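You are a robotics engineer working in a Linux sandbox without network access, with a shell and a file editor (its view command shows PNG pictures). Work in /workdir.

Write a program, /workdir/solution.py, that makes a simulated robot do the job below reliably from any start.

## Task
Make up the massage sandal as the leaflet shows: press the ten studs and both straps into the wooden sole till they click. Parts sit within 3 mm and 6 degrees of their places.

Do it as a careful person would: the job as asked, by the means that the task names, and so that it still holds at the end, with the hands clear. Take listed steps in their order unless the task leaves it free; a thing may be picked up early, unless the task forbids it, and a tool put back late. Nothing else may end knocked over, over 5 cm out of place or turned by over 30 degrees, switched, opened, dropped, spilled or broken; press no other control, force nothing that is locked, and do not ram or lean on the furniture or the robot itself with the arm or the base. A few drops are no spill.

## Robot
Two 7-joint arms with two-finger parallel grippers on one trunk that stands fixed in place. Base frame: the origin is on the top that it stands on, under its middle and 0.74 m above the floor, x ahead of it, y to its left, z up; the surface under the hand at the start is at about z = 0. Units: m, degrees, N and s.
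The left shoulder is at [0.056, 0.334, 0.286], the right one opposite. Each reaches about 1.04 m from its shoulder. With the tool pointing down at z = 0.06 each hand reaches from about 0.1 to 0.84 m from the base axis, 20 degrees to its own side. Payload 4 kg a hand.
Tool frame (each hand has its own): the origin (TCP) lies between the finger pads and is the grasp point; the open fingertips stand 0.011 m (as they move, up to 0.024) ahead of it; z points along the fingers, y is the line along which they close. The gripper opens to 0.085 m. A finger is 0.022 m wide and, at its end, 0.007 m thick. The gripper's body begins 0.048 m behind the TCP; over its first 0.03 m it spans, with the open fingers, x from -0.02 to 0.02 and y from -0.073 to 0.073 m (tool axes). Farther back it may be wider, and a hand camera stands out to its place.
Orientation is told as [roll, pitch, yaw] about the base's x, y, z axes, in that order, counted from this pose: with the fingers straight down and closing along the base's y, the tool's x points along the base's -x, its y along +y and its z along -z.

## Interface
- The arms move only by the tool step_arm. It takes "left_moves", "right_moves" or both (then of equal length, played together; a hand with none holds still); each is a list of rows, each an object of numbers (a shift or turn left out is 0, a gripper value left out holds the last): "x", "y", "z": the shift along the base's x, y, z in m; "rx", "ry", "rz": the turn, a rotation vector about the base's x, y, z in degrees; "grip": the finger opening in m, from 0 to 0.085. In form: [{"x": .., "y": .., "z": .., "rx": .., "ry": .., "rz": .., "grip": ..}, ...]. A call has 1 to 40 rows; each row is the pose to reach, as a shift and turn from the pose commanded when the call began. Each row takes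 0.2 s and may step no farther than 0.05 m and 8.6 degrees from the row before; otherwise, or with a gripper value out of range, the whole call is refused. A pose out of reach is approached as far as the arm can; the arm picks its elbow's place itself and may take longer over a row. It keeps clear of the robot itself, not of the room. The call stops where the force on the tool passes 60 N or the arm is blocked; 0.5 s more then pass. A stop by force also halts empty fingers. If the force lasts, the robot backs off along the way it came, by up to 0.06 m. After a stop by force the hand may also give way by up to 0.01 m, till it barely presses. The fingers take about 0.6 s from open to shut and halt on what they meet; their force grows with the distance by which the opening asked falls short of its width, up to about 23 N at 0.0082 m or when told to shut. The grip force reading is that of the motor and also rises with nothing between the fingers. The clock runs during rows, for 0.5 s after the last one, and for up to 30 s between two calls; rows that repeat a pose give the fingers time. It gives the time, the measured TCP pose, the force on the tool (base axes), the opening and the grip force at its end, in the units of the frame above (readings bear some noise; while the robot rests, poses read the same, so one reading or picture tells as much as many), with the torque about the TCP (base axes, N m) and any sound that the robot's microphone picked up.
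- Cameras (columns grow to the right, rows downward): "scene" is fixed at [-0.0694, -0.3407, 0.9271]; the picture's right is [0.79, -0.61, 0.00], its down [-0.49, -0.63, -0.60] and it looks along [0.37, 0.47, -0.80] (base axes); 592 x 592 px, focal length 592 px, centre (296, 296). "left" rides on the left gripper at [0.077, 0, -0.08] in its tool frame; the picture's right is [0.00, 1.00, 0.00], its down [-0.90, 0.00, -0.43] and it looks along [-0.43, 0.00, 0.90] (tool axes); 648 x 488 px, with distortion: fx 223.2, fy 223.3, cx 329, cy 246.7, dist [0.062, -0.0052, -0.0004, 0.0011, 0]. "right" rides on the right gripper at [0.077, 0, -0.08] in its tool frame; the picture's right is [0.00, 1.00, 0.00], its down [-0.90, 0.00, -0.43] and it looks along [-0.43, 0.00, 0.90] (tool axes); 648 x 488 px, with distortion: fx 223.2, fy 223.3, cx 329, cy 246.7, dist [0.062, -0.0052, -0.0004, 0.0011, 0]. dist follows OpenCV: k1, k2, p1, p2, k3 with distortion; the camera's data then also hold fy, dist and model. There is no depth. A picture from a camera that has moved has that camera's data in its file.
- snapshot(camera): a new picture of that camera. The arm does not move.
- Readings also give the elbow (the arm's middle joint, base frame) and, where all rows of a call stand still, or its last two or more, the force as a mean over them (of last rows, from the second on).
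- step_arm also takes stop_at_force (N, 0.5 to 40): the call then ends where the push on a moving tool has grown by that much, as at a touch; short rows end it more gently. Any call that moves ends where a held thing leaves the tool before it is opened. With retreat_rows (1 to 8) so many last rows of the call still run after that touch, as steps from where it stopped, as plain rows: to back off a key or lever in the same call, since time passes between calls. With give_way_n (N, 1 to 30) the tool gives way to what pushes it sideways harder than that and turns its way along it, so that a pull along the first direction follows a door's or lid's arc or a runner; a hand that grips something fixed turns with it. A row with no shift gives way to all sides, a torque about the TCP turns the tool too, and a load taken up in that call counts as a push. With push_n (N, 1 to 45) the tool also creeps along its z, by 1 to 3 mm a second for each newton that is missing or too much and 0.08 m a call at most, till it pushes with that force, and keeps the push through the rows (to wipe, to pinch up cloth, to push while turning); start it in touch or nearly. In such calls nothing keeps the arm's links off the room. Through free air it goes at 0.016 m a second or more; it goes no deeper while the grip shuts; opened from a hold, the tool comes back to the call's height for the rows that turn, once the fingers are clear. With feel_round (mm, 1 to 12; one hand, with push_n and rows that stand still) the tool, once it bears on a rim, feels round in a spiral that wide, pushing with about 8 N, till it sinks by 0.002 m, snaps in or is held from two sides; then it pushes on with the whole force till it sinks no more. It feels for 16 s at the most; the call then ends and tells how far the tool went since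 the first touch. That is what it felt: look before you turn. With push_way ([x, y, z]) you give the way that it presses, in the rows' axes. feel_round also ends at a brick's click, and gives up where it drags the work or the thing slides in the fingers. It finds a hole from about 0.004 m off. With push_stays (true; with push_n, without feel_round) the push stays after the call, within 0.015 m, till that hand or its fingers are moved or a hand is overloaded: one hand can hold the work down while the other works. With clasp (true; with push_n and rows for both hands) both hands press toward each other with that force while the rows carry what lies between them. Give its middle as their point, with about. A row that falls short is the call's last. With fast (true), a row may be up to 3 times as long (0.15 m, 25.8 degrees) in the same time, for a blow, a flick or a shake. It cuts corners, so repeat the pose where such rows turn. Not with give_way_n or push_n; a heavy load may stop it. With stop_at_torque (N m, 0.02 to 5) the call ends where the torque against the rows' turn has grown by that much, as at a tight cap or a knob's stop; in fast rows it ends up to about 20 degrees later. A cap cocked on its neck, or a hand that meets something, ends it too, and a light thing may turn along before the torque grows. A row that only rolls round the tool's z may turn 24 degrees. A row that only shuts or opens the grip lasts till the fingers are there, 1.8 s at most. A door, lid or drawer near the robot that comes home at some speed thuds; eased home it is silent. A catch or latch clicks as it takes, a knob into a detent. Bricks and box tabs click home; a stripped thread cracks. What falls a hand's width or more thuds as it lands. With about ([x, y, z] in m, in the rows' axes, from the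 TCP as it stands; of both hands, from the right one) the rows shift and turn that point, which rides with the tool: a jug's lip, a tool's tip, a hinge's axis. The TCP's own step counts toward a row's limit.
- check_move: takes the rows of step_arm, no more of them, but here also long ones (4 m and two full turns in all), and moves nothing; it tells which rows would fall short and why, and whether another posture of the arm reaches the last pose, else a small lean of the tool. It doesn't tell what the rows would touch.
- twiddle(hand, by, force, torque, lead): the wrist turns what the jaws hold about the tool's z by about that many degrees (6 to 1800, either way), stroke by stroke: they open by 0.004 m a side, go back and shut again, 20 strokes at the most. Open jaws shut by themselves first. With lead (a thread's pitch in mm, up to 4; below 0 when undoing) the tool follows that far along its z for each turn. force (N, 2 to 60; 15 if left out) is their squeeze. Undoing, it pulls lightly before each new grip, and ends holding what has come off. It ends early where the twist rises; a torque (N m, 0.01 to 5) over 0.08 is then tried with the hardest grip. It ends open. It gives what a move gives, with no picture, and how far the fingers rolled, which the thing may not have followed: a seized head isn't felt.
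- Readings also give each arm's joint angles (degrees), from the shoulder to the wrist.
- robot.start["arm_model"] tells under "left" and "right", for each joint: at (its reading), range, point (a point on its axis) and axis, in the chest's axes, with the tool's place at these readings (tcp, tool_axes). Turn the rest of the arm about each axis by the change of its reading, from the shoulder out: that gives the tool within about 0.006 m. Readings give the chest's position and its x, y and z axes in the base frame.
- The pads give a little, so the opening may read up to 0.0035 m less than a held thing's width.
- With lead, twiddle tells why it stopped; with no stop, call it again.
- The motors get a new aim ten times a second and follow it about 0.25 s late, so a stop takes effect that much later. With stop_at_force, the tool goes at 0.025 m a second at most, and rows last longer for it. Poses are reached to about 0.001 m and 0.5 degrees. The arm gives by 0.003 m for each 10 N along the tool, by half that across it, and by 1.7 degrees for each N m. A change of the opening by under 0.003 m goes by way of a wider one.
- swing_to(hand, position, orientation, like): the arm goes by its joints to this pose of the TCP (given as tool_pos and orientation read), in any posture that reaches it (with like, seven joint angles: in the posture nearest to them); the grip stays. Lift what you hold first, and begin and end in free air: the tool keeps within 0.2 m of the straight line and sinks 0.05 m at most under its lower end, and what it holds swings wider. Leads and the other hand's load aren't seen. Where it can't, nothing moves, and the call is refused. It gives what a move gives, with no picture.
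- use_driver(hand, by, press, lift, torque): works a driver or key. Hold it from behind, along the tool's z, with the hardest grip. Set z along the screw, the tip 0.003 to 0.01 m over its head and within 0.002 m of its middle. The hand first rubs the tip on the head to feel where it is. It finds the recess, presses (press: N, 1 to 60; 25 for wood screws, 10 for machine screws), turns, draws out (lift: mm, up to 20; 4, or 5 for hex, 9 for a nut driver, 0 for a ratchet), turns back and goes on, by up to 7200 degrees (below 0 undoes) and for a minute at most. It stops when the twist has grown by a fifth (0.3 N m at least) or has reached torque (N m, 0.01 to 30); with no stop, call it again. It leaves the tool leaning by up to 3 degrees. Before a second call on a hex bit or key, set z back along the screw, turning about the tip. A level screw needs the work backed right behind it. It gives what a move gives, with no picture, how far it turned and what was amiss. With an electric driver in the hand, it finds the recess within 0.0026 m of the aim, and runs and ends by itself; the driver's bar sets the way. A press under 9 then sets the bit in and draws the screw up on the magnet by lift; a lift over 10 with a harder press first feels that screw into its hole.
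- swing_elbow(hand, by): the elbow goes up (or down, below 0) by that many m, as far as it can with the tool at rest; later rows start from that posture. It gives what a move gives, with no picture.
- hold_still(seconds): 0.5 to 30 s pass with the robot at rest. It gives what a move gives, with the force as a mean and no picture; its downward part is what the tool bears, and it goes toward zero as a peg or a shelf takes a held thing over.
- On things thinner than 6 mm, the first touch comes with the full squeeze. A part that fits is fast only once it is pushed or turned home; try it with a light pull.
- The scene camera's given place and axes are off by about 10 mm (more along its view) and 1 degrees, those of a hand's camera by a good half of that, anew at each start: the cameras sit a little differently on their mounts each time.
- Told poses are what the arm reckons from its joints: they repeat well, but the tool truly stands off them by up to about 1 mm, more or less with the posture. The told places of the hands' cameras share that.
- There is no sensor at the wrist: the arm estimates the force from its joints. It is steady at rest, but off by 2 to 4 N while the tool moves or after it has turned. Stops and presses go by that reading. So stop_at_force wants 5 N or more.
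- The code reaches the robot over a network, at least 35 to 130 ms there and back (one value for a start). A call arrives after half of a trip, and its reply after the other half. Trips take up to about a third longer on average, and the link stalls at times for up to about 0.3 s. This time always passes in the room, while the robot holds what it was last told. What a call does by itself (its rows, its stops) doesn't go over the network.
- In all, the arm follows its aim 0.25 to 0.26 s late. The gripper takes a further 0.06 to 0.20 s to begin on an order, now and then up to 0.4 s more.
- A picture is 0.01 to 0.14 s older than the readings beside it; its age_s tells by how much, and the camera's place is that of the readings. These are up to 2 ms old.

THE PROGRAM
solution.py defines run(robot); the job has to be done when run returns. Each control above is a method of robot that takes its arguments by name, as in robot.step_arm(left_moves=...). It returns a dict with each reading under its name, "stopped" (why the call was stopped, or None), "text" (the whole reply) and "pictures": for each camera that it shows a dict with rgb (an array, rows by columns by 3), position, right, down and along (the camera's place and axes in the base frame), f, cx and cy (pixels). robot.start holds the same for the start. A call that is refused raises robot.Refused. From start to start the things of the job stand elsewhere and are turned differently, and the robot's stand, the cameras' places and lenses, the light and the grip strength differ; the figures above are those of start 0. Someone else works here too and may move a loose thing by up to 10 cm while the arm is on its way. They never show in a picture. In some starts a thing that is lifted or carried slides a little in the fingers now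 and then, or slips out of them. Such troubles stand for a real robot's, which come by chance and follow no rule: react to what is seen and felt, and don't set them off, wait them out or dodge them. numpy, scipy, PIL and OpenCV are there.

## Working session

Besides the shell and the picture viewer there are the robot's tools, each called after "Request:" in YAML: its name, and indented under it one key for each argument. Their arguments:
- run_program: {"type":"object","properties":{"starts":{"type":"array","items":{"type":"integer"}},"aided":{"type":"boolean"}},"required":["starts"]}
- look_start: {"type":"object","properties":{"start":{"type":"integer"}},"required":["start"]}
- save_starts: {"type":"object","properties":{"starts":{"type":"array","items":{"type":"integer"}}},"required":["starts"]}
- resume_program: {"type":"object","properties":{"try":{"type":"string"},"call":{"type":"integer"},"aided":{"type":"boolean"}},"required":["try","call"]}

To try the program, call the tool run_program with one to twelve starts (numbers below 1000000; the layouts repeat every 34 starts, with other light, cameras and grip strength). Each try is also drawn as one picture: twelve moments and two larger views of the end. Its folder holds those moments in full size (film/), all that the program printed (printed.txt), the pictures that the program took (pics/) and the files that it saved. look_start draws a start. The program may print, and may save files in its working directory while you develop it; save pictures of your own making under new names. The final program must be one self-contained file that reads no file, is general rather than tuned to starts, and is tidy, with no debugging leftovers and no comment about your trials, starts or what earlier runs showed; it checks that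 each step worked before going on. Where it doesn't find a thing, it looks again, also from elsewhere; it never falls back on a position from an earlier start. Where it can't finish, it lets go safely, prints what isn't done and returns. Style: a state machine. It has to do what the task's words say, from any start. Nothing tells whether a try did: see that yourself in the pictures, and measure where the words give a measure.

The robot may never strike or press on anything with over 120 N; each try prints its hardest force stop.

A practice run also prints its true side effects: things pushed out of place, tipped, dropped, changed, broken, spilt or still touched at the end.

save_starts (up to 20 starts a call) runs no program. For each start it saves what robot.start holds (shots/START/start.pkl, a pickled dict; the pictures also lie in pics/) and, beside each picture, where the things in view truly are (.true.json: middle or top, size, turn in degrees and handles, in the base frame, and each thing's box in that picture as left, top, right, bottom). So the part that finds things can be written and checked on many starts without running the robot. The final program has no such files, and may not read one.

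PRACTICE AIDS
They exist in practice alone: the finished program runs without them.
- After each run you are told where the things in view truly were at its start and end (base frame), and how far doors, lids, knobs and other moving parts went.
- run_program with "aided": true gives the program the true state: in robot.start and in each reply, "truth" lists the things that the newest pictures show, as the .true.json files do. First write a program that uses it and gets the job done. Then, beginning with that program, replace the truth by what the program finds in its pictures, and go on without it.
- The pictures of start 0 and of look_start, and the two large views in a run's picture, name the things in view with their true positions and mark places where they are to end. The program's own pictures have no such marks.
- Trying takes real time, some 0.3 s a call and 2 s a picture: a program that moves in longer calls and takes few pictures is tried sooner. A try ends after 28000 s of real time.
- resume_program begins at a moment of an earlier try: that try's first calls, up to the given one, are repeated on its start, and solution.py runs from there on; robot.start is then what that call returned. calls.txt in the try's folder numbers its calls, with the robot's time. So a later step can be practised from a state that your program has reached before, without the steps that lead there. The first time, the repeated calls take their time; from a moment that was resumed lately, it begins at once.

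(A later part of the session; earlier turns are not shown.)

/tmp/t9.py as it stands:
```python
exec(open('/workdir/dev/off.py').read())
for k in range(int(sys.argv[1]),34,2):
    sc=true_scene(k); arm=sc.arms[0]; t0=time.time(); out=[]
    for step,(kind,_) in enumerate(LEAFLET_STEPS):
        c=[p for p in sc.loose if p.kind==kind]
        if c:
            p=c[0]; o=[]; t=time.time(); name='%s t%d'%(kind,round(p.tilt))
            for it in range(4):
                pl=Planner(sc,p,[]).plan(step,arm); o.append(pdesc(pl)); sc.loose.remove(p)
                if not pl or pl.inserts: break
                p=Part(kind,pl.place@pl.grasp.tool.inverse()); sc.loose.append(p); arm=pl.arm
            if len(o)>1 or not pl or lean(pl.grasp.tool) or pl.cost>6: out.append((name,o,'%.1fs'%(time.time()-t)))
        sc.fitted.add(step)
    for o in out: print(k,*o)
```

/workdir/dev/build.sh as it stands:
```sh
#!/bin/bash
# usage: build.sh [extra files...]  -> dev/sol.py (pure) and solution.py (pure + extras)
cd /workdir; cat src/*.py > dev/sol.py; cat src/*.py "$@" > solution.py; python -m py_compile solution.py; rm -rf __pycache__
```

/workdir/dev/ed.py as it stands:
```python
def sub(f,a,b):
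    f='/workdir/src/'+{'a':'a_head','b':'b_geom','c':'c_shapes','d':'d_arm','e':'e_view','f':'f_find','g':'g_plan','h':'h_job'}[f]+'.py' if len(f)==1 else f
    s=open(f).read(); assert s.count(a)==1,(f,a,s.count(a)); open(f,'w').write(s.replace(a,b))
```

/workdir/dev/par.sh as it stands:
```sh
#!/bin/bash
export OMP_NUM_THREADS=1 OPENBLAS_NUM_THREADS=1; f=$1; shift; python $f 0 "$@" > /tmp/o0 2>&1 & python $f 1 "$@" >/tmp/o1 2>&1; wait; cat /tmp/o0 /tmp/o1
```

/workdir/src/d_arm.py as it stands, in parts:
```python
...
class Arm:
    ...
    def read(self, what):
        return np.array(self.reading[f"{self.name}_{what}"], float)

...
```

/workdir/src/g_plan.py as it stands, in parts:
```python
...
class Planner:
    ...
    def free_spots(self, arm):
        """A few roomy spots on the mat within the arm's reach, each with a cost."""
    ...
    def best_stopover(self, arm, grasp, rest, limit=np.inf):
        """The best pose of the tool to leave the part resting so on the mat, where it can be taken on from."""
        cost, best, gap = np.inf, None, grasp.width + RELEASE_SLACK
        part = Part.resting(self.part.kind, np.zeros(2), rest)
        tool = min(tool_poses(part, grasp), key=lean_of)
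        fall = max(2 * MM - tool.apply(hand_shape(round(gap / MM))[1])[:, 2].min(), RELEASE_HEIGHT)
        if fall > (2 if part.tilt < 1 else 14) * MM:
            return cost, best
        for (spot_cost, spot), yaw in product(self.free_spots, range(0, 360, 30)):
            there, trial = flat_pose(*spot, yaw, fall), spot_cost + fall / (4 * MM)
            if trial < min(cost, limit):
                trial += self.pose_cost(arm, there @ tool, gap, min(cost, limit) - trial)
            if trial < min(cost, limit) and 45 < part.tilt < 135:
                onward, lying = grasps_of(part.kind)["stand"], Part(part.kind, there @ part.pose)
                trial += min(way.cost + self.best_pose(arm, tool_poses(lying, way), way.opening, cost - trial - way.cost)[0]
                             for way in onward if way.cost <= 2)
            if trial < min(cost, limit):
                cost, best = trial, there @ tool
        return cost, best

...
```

Request:
resume_program:
  try: "010_start27"
  call: 309
  aided: true

```text
start 27: the program ran to its end; ended at 682 s after 49 calls; force stops 0; side effects: none; picture: runs/012_start27/film.png
truly, at the start (base frame, m): wooden sole middle [0.329, 0.199, 0.014], turned -95.0 degrees; red massage stud middle [0.436, -0.029, 0.012], turned 138.0 degrees; blue massage stud middle [0.183, 0.431, 0.012], turned -168.0 degrees; blue massage stud middle [0.433, -0.21, 0.012], turned -8.0 degrees; yellow massage stud middle [0.434, 0.263, 0.014], turned 17.0 degrees; yellow massage stud middle [0.226, 0.179, 0.014], turned 107.0 degrees; red massage stud middle [0.463, 0.457, 0.012], turned -173.0 degrees; red massage stud middle [0.237, 0.24, 0.012], turned -122.0 degrees; blue massage stud middle [0.234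, 0.105, 0.012], turned 62.0 degrees; yellow massage stud middle [0.405, 0.009, 0.014], turned 41.0 degrees; blue massage stud middle [0.434, 0.307, 0.012], turned 141.0 degrees; brown instep strap middle [0.447, 0.574, 0.018], turned 38.0 degrees; black toe strap middle [0.145, 0.036, 0.028], turned 174.0 degrees; sandal parts board middle [0.323, -0.095, 0.009], turned -90.0 degrees; sandal leaflet middle [0.615, 0.178, 0.133], turned -91.0 degrees; upturned shoe middle [0.478, -0.33, 0.08], turned -90.0 degrees
truly, at the end (base frame, m): wooden sole middle [0.329, 0.2, 0.014], turned -95.0 degrees; red massage stud middle [0.304, 0.164, 0.03], turned 110.0 degrees; blue massage stud middle [0.351, 0.271, 0.03], turned 58.0 degrees; blue massage stud middle [0.325, 0.131, 0.03], turned -21.0 degrees; yellow massage stud middle [0.341, 0.092, 0.032], turned 6.0 degrees; red massage stud middle [0.346, 0.161, 0.03], turned 101.0 degrees; red massage stud middle [0.337, 0.306, 0.03], turned -99.0 degrees; blue massage stud middle [0.317, 0.273, 0.03], turned 109.0 degrees; yellow massage stud middle [0.324, 0.201, 0.032], turned 19.0 degrees; blue massage stud middle [0.307, 0.1, 0.03], turned -129.0 degrees; brown instep strap middle [0.324, 0.201, 0.053], turned -95.0 degrees; black toe strap middle [0.325, 0.131, 0.046], turned -94.0 degrees; sandal parts board middle [0.328, 0.463, 0.009], turned -96.0 degrees; upturned shoe middle [0.478, -0.33, 0.08], turned -90.0 degrees
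truly, parts that move: shipping carton left wall turns from 90 (shut) to 0 (open) degrees: 2 at the start, 2 to 2 on the way, 2 at the end; shipping carton left top flap turns from 90 (shut) to 0 (open) degrees: 0 at the start, 0 to 0 on the way, 0 at the end
before TRUE d [0.2, 0.1, 0.2] -60.0 0 expect tilt 0 floor -0.5 [[0.0, 0.07]] 8.8
after TRUE d [0.1, 0.1, 0.2] -60.0 0 expect tilt 0 floor -0.5 [[0.0, 0.07]] 16.8
before TRUE d [-0.5, 1.0, 0.1] -95.0 0 expect tilt 0 floor 17.6 [[0.018, 0.088]] 36.0
after TRUE d [-0.5, 1.0, 0.1] -95.0 0 expect tilt 0 floor 17.6 [[0.018, 0.088]] 43.9
681 The sandal is made up.
```

```bash
cd /workdir; sed -n '/== set_down/,/== choose/p' runs/012_start27/log.txt | cut -c1-130 | head -64
```

```text
 611.8 == set_down m1 11
 616.4   #313 l 19 [478.4, 703.1, 78.3] err [0.1, 0.4, -0.1] 0.3 F [-2.3, -6.2, -1.8] gap 8.8 j3 6  
 619.1   #314 l 3 [478.4, 703.1, 31.3] err [0.0, -0.7, -0.4] 0.4 F [-2.9, 0.3, 0.5] gap 8.8 j3 5 stop_a=10 
 620.0   #315 l 1 [478.4, 703.1, 30.8] err [0.0, -0.6, 0.1] 0.4 F [-2.2, 0.7, 0.9] gap 8.8 j3 5  
 620.8   #316 l 1 [478.4, 703.1, 30.3] err [0.0, -0.6, -0.5] 0.4 F [0.2, 0.8, 0.7] gap 8.8 j3 5  
 621.7   #317 l 1 [478.4, 703.1, 29.8] err [0.0, -0.5, 0.1] 0.4 F [-0.8, 0.7, 0.3] gap 8.8 j3 5  
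 622.5   #318 l 1 [478.4, 703.1, 29.3] err [0.0, -0.5, -0.6] 0.4 F [-1.8, 1.4, 0.7] gap 8.8 j3 5  
 623.4   #319 l 1 [478.4, 703.1, 28.8] err [0.1, -0.4, 0.1] 0.4 F [-2.1, 1.4, 0.9] gap 8.8 j3 5  
 624.2   #320 l 1 [478.4, 703.1, 28.3] err [0.0, -0.4, 0.5] 0.4 F [-1.4, 1.3, 0.8] gap 8.8 j3 5  
 625.1   #321 l 1 [478.4, 703.1, 27.8] err [0.2, -0.7, -0.2] 0.4 F [-1.3, 0.3, 0.4] gap 8.8 j3 5  
 625.9   #322 l 1 [478.4, 703.1, 27.3] err [0.2, -0.6, 0.5] 0.4 F [-1.4, 0.2, 0.7] gap 8.8 j3 5  
 626.8   #323 l 1 [478.4, 703.1, 26.8] err [0.1, -0.4, 0.0] 0.4 F [-0.6, 1.1, 0.9] gap 8.8 j3 5  
 627.7   #324 l 1 [478.4, 703.1, 26.3] err [0.1, -0.4, 0.5] 0.4 F [-0.9, 1.2, 0.5] gap 8.8 j3 5  
 628.5   #325 l 1 [478.4, 703.1, 25.8] err [0.1, -0.4, 0.9] 0.4 F [-0.9, 1.0, 2.4] gap 8.8 j3 5  
 629.3   #326 l 1 [478.4, 703.1, 25.3] err [0.1, -0.3, 1.4] 0.4 F [-0.3, 1.4, 2.7] gap 8.8 j3 5  
 630.2   #327 l 1 [478.4, 703.1, 24.8] err [0.1, -0.2, 1.8] 0.4 F [-0.9, 1.2, 4.4] gap 8.8 j3 5  
 631.1   #328 l 1 [478.5, 702.9, 26.6] err [0.0, 0.0, 0.0] 0.1 F [-1.0, 1.3, 0.1] gap 8.8 j3 5  
 631.1   pic 1 left set_down 
 633.0   #330 l 1 [478.5, 702.9, 26.6] err [0.0, 0.0, 0.0] 0.0 F [-0.3, 2.0, -0.1] gap 16.8 j3 5  
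 633.0   pic 2 left set_down 
 635.1   #332 l 5 [460.9, 733.7, 61.9] err [-0.4, -0.5, 0.2] 0.0 F [-2.4, 0.3, -0.7] gap 16.8 j3 5  
 635.1 == choose m2 11
```

```bash
cd /workdir && python - <<'E'
exec(open('dev/ed.py').read())
sub('g','product(self.free_spots, ','product(self.free_spots(arm), ')
E
dev/build.sh dev/logger.py; sed -i 's/ or lean(pl.grasp.tool) or pl.cost>6/ or pl.cost>7/' /tmp/t9.py; dev/par.sh /tmp/t9.py | sort -n -s -k1,1 | cut -c1-210
```

```text
0 blue t0 ['l c7.7 w16/29 a30 lean 30>30 IN'] 0.8s
0 black t90 ['l c33.2 w5/18 a90 lean 0>0 [0.56 0.56]', 'l c11.6 w8/21 a45 lean 45>45 [0.47 0.55]', 'l c0.7 w26/39 a0 lean 0>0 IN'] 1.8s
3 yellow t90 ['l c36.6 w14/27 a90 lean 0>0 [0.38 0.45]', 'l c12.6 w14/27 a43 lean 47>43 [0.49 0.56]', 'l c0.9 w14/27 a0 lean 0>0 IN'] 4.8s
4 black t0 ['l c12.8 w8/21 a45 lean 45>45 [0.55 0.63]', 'l c0.7 w26/39 a0 lean 0>0 IN'] 0.6s
4 brown t0 ['l c13.2 w5/18 a38 lean 38>38 [0.49 0.41]', 'l c0.8 w36/49 a0 lean 0>0 IN'] 0.6s
10 black t0 ['l c12.8 w8/21 a45 lean 45>45 [0.55 0.63]', 'l c0.6 w26/39 a0 lean 0>0 IN'] 0.7s
11 red t55 ['l c38.3 w20/33 a70 lean 15>20 [0.31 0.47]', 'l c12.8 w20/33 a43 lean 47>43 [0.49 0.54]', 'l c2.7 w20/33 a15 lean 15>15 IN'] 3.9s
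12 yellow t90 ['l c33.9 w14/27 a90 lean 0>0 [0.57 0.43]', 'l c11.5 w14/27 a35 lean 55>35 [0.5  0.43]', 'l c0.9 w14/27 a0 lean 0>0 IN'] 10.2s
13 brown t0 ['r c13.3 w8/21 a45 lean 45>45 [0.18 0.12]', 'r c0.9 w36/49 a0 lean 0>0 IN'] 0.8s
15 blue t180 ['l c38.5 w16/29 a135 lean 45>45 [0.18 0.59]', 'l c12.5 w16/29 a43 lean 47>43 [0.55 0.58]', 'l c1.7 w16/29 a0 lean 0>0 IN'] 3.6s
15 yellow t90 ['r c14.9 w14/27 a43 lean 47>43 [ 0.58 -0.12]', 'r c0.6 w14/27 a0 lean 0>0 IN'] 1.0s
16 brown t90 ['r c13.1 w8/21 a45 lean 45>45 [0.15 0.12]', 'r c0.9 w36/49 a0 lean 0>0 IN'] 1.0s
17 black t90 ['l c34.4 w5/18 a90 lean 0>0 [0.56 0.61]', 'l c11.1 w8/21 a45 lean 45>45 [0.48 0.59]', 'l c0.7 w26/39 a0 lean 0>0 IN'] 0.9s
18 black t0 ['r c15.4 w5/18 a44 lean 44>44 [0.15 0.12]', 'r c0.7 w26/39 a0 lean 0>0 IN'] 0.5s
19 black t0 ['l c15.4 w5/18 a44 lean 44>44 [0.49 0.57]', 'l c0.8 w26/39 a0 lean 0>0 IN'] 0.8s
24 yellow t90 ['l c40.3 w14/20 a90 lean 0>0 [0.57 0.46]', 'l c11.5 w14/27 a35 lean 55>35 [0.51 0.45]', 'l c1.1 w14/27 a0 lean 0>0 IN'] 3.6s
24 black t90 ['l c12.1 w8/21 a45 lean 45>45 [0.57 0.56]', 'l c0.5 w26/39 a0 lean 0>0 IN'] 0.5s
27 brown t90 ['l c14.5 w5/18 a59 lean 33>59 [0.4 0.6]', 'l c0.6 w36/49 a0 lean 0>0 IN'] 0.3s
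28 blue t90 ['l c16.3 w16/29 a43 lean 47>43 [0.37 0.41]', 'l c1.5 w16/29 a0 lean 0>0 IN'] 1.1s
29 blue t90 ['r c34.6 w16/29 a90 lean 0>0 [ 0.57 -0.12]', 'r c11.4 w16/29 a35 lean 55>35 [ 0.55 -0.1 ]', 'r c0.7 w16/29 a0 lean 0>0 IN'] 17.8s
30 red t180 ['l c37.7 w20/33 a135 lean 45>45 [0.51 0.63]', 'l c12.1 w20/33 a43 lean 47>43 [0.53 0.64]', 'l c0.9 w20/33 a0 lean 0>0 IN'] 2.8s
30 yellow t0 ['l c10.8 w14/27 a35 lean 35>35 [0.42 0.2 ]', 'r c1.3 w14/27 a0 lean 0>0 IN'] 3.7s
31 yellow t90 ['l c34.4 w14/27 a90 lean 0>0 [0.57 0.53]', 'l c11.6 w14/27 a35 lean 55>35 [0.5 0.5]', 'l c0.6 w14/27 a0 lean 0>0 IN'] 7.7s
33 yellow t90 ['l c16.5 w14/27 a43 lean 47>43 [0.2  0.05]', 'r c1.2 w14/27 a0 lean 0>0 IN'] 1.4s
```

Request:
run_program:
  starts: [0,3,4,10,11,15,17,19,24,29,30,31]
  aided: true

```text
start 0: the simulator could not run this start; take another

start 3: the simulator could not run this start; take another

start 4: the simulator could not run this start; take another

start 10: the simulator could not run this start; take another

start 11: the simulator could not run this start; take another

start 15: the program ran to its end; ended at 1101 s after 511 calls; force stops 0; side effects: none; picture: runs/013_start15/film.png
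truly, at the start (base frame, m): wooden sole middle [0.318, 0.18, 0.014], turned -90.0 degrees; red massage stud middle [0.402, 0.202, 0.012], turned 122.0 degrees; blue massage stud middle [0.486, 0.577, 0.012], turned 82.0 degrees; blue massage stud middle [0.406, -0.223, 0.012], turned 155.0 degrees; yellow massage stud middle [0.174, 0.282, 0.014], turned 144.0 degrees; yellow massage stud middle [0.471, -0.158, 0.014], turned -70.0 degrees; red massage stud middle [0.224, 0.606, 0.012], turned -71.0 degrees; red massage stud middle [0.455, 0.461, 0.012], turned 76.0 degrees; blue massage stud middle [0.255, -0.204, 0.012], turned -112.0 degrees; yellow massage stud middle [0.429, -0.093, 0.007], turned 90.0 degrees; blue massage stud middle [0.212, 0.273, 0.012], turned 131.0 degrees; brown instep strap middle [0.13, 0.484, 0.035], turned -137.0 degrees; black toe strap middle [0.155, 0.059, 0.028], turned 119.0 degrees; sandal parts board middle [0.323, 0.455, 0.009], turned -90.0 degrees; sandal leaflet middle [0.592, 0.232, 0.133], turned -87.0 degrees; sandal parts board middle [0.323, -0.095, 0.009], turned -90.0 degrees
truly, at the end (base frame, m): wooden sole middle [0.318, 0.18, 0.014], turned -90.0 degrees; red massage stud middle [0.296, 0.142, 0.03], turned 137.0 degrees; blue massage stud middle [0.303, 0.078, 0.03], turned 33.0 degrees; yellow massage stud middle [0.313, 0.22, 0.032], turned -173.0 degrees; yellow massage stud middle [0.313, 0.18, 0.032], turned -72.0 degrees; red massage stud middle [0.318, 0.286, 0.03], turned -144.0 degrees; red massage stud middle [0.338, 0.142, 0.03], turned 87.0 degrees; blue massage stud middle [0.3, 0.252, 0.03], turned 168.0 degrees; yellow massage stud middle [0.337, 0.073, 0.032], turned -135.0 degrees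; blue massage stud middle [0.334, 0.252, 0.03], turned 66.0 degrees; brown instep strap middle [0.313, 0.18, 0.053], turned 89.0 degrees; black toe strap middle [0.319, 0.111, 0.046], turned 90.0 degrees; sandal parts board middle [0.323, 0.455, 0.009], turned -90.0 degrees; upturned shoe middle [0.478, -0.33, 0.08], turned -90.0 degrees
494 INSPECT: the left arm found no free way
573 INSPECT: the left arm fell short on its way: stopped in row 13 (left hand): the arm was blocked (hand on somet
713 INSERT: the hand did not come away freely: None
1101 The sandal is made up.

start 17: the program ran to its end; ended at 967 s after 453 calls; force stops 0; side effects: none; picture: runs/013_start17/film.png
truly, at the start (base frame, m): wooden sole middle [0.318, 0.18, 0.014], turned -90.0 degrees; blue massage stud middle [0.479, 0.408, 0.012], turned -77.0 degrees; blue massage stud middle [0.233, 0.244, 0.012], turned 103.0 degrees; yellow massage stud middle [0.222, 0.378, 0.014], turned 32.0 degrees; yellow massage stud middle [0.399, 0.159, 0.014], turned -75.0 degrees; red massage stud middle [0.337, 0.607, 0.012], turned 87.0 degrees; red massage stud middle [0.222, 0.497, 0.012], turned -99.0 degrees; blue massage stud middle [0.423, -0.084, 0.02], turned 63.0 degrees; yellow massage stud middle [0.397, 0.215, 0.014], turned 158.0 degrees; blue massage stud middle [0.439, 0.173, 0.012], turned -7.0 degrees; brown instep strap middle [0.435, 0.29, 0.035], turned -24.0 degrees; black toe strap middle [0.336, -0.224, 0.013], turned 108.0 degrees; sandal leaflet middle [0.601, 0.14, 0.133], turned -91.0 degrees; sandal parts board middle [0.323, 0.455, 0.009], turned -90.0 degrees; sandal parts board middle [0.323, -0.095, 0.009], turned -102.0 degrees
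truly, at the end (base frame, m): wooden sole middle [0.315, 0.211, 0.014], turned -89.0 degrees; red massage stud middle [0.336, 0.173, 0.03], turned -21.0 degrees; blue massage stud middle [0.297, 0.283, 0.03], turned 152.0 degrees; yellow massage stud middle [0.31, 0.251, 0.032], turned -57.0 degrees; red massage stud middle [0.294, 0.173, 0.03], turned 15.0 degrees; red massage stud middle [0.313, 0.317, 0.03], turned -174.0 degrees; blue massage stud middle [0.331, 0.283, 0.03], turned 71.0 degrees; yellow massage stud middle [0.31, 0.211, 0.032], turned -153.0 degrees; blue massage stud middle [0.317, 0.142, 0.03], turned 37.0 degrees; brown instep strap middle [0.435, 0.29, 0.035], turned -24.0 degrees; black toe strap middle [0.544, 0.565, 0.013], turned -61.0 degrees; sandal parts board middle [0.323, 0.455, 0.009], turned -90.0 degrees; sandal leaflet middle [0.602, 0.14, 0.133], turned -91.0 degrees; upturned shoe middle [0.478, -0.33, 0.08], turned -90.0 degrees
not get over the part's place
668 APPROACH: the left arm fell short on its way: stopped in row 8 (left hand): the arm was blocked (hand on somet
671 RECOVER: the hand did not come away freely: stopped in row 4 (left hand): the arm was blocked (hand on somethi
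673 RECOVER: the hand did not come away freely: stopped in row 2 (left hand): the arm was blocked (hand on somethi
675 RECOVER: the hand did not come away freely: stopped in row 2 (left hand): the arm was blocked (hand on somethi
678 RECOVER: the hand did not come away freely: stopped in row 2 (left hand): the arm was blocked (hand on somethi
680 RECOVER: the hand did not come away freely: stopped in row 2 (left hand): the arm was blocked (hand on somethi
683 RECOVER: the hand did not come away freely: stopped in row 2 (left hand): the arm was blocked (hand on somethi
755 INSPECT: the right arm fell short on its way: None
763 RECOVER: the right arm fell short on its way: None
932 APPROACH: the left arm fell short on its way: stopped in row 8 (left hand): the arm was blocked (hand on somet
934 RECOVER: the hand did not come away freely: stopped in row 2 (left hand): the arm was blocked (hand on somethi
937 RECOVER: the hand did not come away freely: stopped in row 2 (left hand): the arm was blocked (hand on somethi
940 RECOVER: the hand did not come away freely: stopped in row 2 (left hand): the arm was blocked (hand on somethi
943 RECOVER: the hand did not come away freely: stopped in row 2 (left hand): the arm was blocked (hand on somethi
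946 RECOVER: the hand did not come away freely: stopped in row 2 (left hand): the arm was blocked (hand on somethi
949 RECOVER: the hand did not come away freely: stopped in row 2 (left hand): the arm was blocked (hand on somethi
952 RECOVER: the hand did not come away freely: stopped in row 2 (left hand): the arm was blocked (hand on somethi
955 RECOVER: the hand did not come away freely: stopped in row 2 (left hand): the arm was blocked (hand on somethi
958 RECOVER: the hand did not come away freely: stopped in row 2 (left hand): the arm was blocked (hand on somethi
961 RECOVER: the hand did not come away freely: stopped in row 2 (left hand): the arm was blocked (hand on somethi
964 RECOVER: the hand did not come away freely: stopped in row 2 (left hand): the arm was blocked (hand on somethi
967 RECOVER: the hand did not come away freely: stopped in row 2 (left hand): the arm was blocked (hand on somethi
967 Not done: these parts are not pressed in: black, brown.

start 19: the program ran to its end; ended at 1144 s after 470 calls; force stops 0; side effects: none; picture: runs/013_start19/film.png
truly, at the start (base frame, m): wooden sole middle [0.33, 0.172, 0.014], turned -93.0 degrees; red massage stud middle [0.19, 0.105, 0.012], turned 61.0 degrees; blue massage stud middle [0.206, 0.442, 0.012], turned -150.0 degrees; blue massage stud middle [0.203, -0.112, 0.012], turned 175.0 degrees; yellow massage stud middle [0.426, 0.356, 0.014], turned -10.0 degrees; yellow massage stud middle [0.422, 0.15, 0.014], turned -150.0 degrees; red massage stud middle [0.18, 0.6, 0.012], turned -63.0 degrees; blue massage stud middle [0.443, -0.088, 0.012], turned -15.0 degrees; yellow massage stud middle [0.201, -0.05, 0.014], turned -80.0 degrees; blue massage stud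 middle [0.215, 0.241, 0.012], turned 29.0 degrees; brown instep strap middle [0.494, 0.424, 0.035], turned 160.0 degrees; black toe strap middle [0.374, -0.219, 0.028], turned 98.0 degrees; sandal parts board middle [0.323, 0.455, 0.009], turned -90.0 degrees; sandal parts board middle [0.323, -0.095, 0.009], turned -90.0 degrees; sandal leaflet middle [0.605, 0.146, 0.133], turned -89.0 degrees; upturned shoe middle [0.478, -0.33, 0.08], turned -90.0 degrees
truly, at the end (base frame, m): wooden sole middle [0.33, 0.172, 0.014], turned -93.0 degrees; red massage stud middle [0.306, 0.135, 0.03], turned 51.0 degrees; blue massage stud middle [0.328, 0.103, 0.03], turned -83.0 degrees; blue massage stud middle [0.316, 0.245, 0.03], turned -178.0 degrees; yellow massage stud middle [0.327, 0.212, 0.032], turned -72.0 degrees; yellow massage stud middle [0.325, 0.172, 0.032], turned -171.0 degrees; red massage stud middle [0.348, 0.133, 0.03], turned -71.0 degrees; red massage stud middle [0.335, 0.278, 0.03], turned 166.0 degrees; blue massage stud middle [0.311, 0.071, 0.03], turned 37.0 degrees; yellow massage stud middle [0.345, 0.064, 0.032], turned -84.0 degrees; blue massage stud middle [0.35, 0.243, 0.03], turned -107.0 degrees; brown instep strap middle [0.494, 0.424, 0.035], turned 160.0 degrees; black toe strap middle [0.148, 0.148, 0.013], turned -148.0 degrees; upturned shoe middle [0.478, -0.341, 0.08], turned -95.0 degrees; sandal parts board middle [0.323, 0.455, 0.009], turned -90.0 degrees
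508 INSPECT: the left arm found no free way
585 INSPECT: the left arm found no free way
681 PICK: the black part is not in the fingers as it should be
765 INSPECT: the left arm found no free way
910 INSPECT: the left arm found no free way
997 INSPECT: the left arm found no free way
1085 INSPECT: the left arm found no free way
DEV CUTOFF
1143 Not done: these parts are not pressed in: black, brown.

start 24: the simulator could not run this start; take another

start 29: the simulator could not run this start; take another

start 30: the program ran to its end; ended at 1137 s after 464 calls; force stops 1, the hardest at 63 N; side effects: sandal board l was pushed out of place; picture: runs/013_start30/film.png
truly, at the start (base frame, m): wooden sole middle [0.281, 0.193, 0.014], turned -109.0 degrees; red massage stud middle [0.427, 0.025, 0.012], turned 90.0 degrees; blue massage stud middle [0.423, 0.224, 0.012], turned 136.0 degrees; blue massage stud middle [0.373, 0.004, 0.02], turned 170.0 degrees; yellow massage stud middle [0.194, 0.456, 0.014], turned 162.0 degrees; yellow massage stud middle [0.095, -0.005, 0.014], turned -72.0 degrees; red massage stud middle [0.417, 0.457, 0.02], turned 64.0 degrees; red massage stud middle [0.194, 0.392, 0.012], turned -9.0 degrees; blue massage stud middle [0.442, 0.076, 0.012], turned -82.0 degrees; yellow massage stud middle [0.43, 0.134, 0.014], turned 61.0 degrees; blue massage stud middle [0.064, 0.437, 0.012], turned 146.0 degrees; brown instep strap middle [0.318, 0.594, 0.035], turned -93.0 degrees; black toe strap middle [0.205, -0.157, 0.028], turned 180.0 degrees; sandal parts board middle [0.323, 0.455, 0.009], turned -90.0 degrees; sandal parts board middle [0.323, -0.095, 0.009], turned -90.0 degrees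; sandal leaflet middle [0.603, 0.147, 0.133], turned -99.0 degrees
truly, at the end (base frame, m): wooden sole middle [0.271, 0.194, 0.014], turned -104.0 degrees; red massage stud middle [0.24, 0.163, 0.03], turned 135.0 degrees; blue massage stud middle [0.333, 0.232, 0.008], turned -18.0 degrees; blue massage stud middle [0.271, 0.269, 0.03], turned -33.0 degrees; yellow massage stud middle [0.122, 0.481, 0.007], turned -117.0 degrees; yellow massage stud middle [0.095, -0.005, 0.014], turned -72.0 degrees; red massage stud middle [0.296, 0.298, 0.03], turned -4.0 degrees; red massage stud middle [0.281, 0.153, 0.03], turned 137.0 degrees; blue massage stud middle [0.255, 0.127, 0.03], turned -120.0 degrees; yellow massage stud middle [0.321, 0.207, 0.007], turned -30.0 degrees; blue massage stud middle [0.304, 0.26, 0.03], turned -13.0 degrees; brown instep strap middle [0.321, 0.646, 0.018], turned 82.0 degrees; black toe strap middle [0.205, -0.157, 0.028], turned 180.0 degrees; sandal parts board middle [0.323, -0.095, 0.009], turned -90.0 degrees; sandal leaflet middle [0.456, 0.461, 0.133], turned -95.0 degrees; sandal parts board middle [0.264, 0.492, 0.009], turned -97.0 degrees
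407 APPROACH: the right arm fell short on its way: stopped in row 32 (right hand): the force on the tool passed it
496 MAKE_PLAN: no grasp reaches the yellow part
665 MAKE_PLAN: no grasp reaches the yellow part
763 MAKE_PLAN: no grasp reaches the yellow part
937 MAKE_PLAN: no grasp reaches the yellow part
1037 MAKE_PLAN: no grasp reaches the yellow part
DEV CUTOFF
1136 Not done: these parts are not pressed in: blue, yellow, yellow, yellow, black, brown.

start 31: the program ran to its end; ended at 534 s after 317 calls; force stops 0; side effects: none; picture: runs/013_start31/film.png
truly, at the start (base frame, m): wooden sole middle [0.314, 0.157, 0.014], turned 103.0 degrees; red massage stud middle [0.196, 0.098, 0.012], turned -96.0 degrees; blue massage stud middle [0.164, 0.319, 0.012], turned -54.0 degrees; blue massage stud middle [0.447, -0.058, 0.012], turned 8.0 degrees; yellow massage stud middle [0.439, 0.217, 0.014], turned -122.0 degrees; yellow massage stud middle [0.21, -0.226, 0.007], turned -90.0 degrees; red massage stud middle [0.479, 0.379, 0.012], turned -127.0 degrees; red massage stud middle [0.204, 0.324, 0.012], turned -104.0 degrees; blue massage stud middle [0.444, 0.004, 0.012], turned -7.0 degrees; yellow massage stud middle [0.486, -0.157, 0.014], turned -150.0 degrees; blue massage stud middle [0.438, 0.115, 0.012], turned -151.0 degrees; brown instep strap middle [0.159, 0.248, 0.035], turned 71.0 degrees; black toe strap middle [0.211, -0.057, 0.028], turned 124.0 degrees; sandal leaflet middle [0.61, 0.188, 0.133], turned -91.0 degrees; sandal parts board middle [0.323, -0.145, 0.009], turned -90.0 degrees; sandal parts board middle [0.324, 0.419, 0.009], turned -90.0 degrees
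truly, at the end (base frame, m): wooden sole middle [0.313, 0.158, 0.014], turned 104.0 degrees; red massage stud middle [0.325, 0.2, 0.03], turned -81.0 degrees; blue massage stud middle [0.314, 0.084, 0.03], turned -84.0 degrees; blue massage stud middle [0.302, 0.261, 0.03], turned -40.0 degrees; yellow massage stud middle [0.327, 0.121, 0.032], turned -47.0 degrees; yellow massage stud middle [0.533, 0.584, 0.014], turned -132.0 degrees; red massage stud middle [0.284, 0.19, 0.03], turned 146.0 degrees; red massage stud middle [0.339, 0.055, 0.03], turned 41.0 degrees; blue massage stud middle [0.295, 0.225, 0.03], turned -129.0 degrees; yellow massage stud middle [0.486, -0.157, 0.014], turned -150.0 degrees; blue massage stud middle [0.347, 0.093, 0.03], turned -86.0 degrees; brown instep strap middle [0.159, 0.248, 0.035], turned 71.0 degrees; black toe strap middle [0.211, -0.057, 0.028], turned 124.0 degrees; sandal parts board middle [0.324, 0.419, 0.009], turned -90.0 degrees; sandal leaflet middle [0.61, 0.188, 0.133], turned -91.0 degrees; upturned shoe middle [0.478, -0.38, 0.08], turned -90.0 degrees
 somethi
486 RECOVER: the hand did not come away freely: stopped in row 2 (left hand): the arm was blocked (hand on somethi
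488 RECOVER: the hand did not come away freely: stopped in row 2 (left hand): the arm was blocked (hand on somethi
490 RECOVER: the hand did not come away freely: stopped in row 2 (left hand): the arm was blocked (hand on somethi
493 RECOVER: the hand did not come away freely: stopped in row 2 (left hand): the arm was blocked (hand on somethi
495 RECOVER: the hand did not come away freely: stopped in row 2 (left hand): the arm was blocked (hand on somethi
498 RECOVER: the hand did not come away freely: stopped in row 2 (left hand): the arm was blocked (hand on somethi
500 RECOVER: the hand did not come away freely: stopped in row 2 (left hand): the arm was blocked (hand on somethi
503 RECOVER: the hand did not come away freely: stopped in row 2 (left hand): the arm was blocked (hand on somethi
505 RECOVER: the hand did not come away freely: stopped in row 2 (left hand): the arm was blocked (hand on somethi
507 RECOVER: the hand did not come away freely: stopped in row 2 (left hand): the arm was blocked (hand on somethi
510 RECOVER: the hand did not come away freely: stopped in row 2 (left hand): the arm was blocked (hand on somethi
512 RECOVER: the hand did not come away freely: stopped in row 2 (left hand): the arm was blocked (hand on somethi
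515 RECOVER: the hand did not come away freely: stopped in row 2 (left hand): the arm was blocked (hand on somethi
517 RECOVER: the hand did not come away freely: stopped in row 2 (left hand): the arm was blocked (hand on somethi
519 RECOVER: the hand did not come away freely: stopped in row 2 (left hand): the arm was blocked (hand on somethi
522 RECOVER: the hand did not come away freely: stopped in row 2 (left hand): the arm was blocked (hand on somethi
524 RECOVER: the hand did not come away freely: stopped in row 2 (left hand): the arm was blocked (hand on somethi
527 RECOVER: the hand did not come away freely: stopped in row 2 (left hand): the arm was blocked (hand on somethi
529 RECOVER: the hand did not come away freely: stopped in row 2 (left hand): the arm was blocked (hand on somethi
531 RECOVER: the hand did not come away freely: stopped in row 2 (left hand): the arm was blocked (hand on somethi
534 RECOVER: the hand did not come away freely: stopped in row 2 (left hand): the arm was blocked (hand on somethi
534 Not done: these parts are not pressed in: yellow, yellow, black, brown.
```

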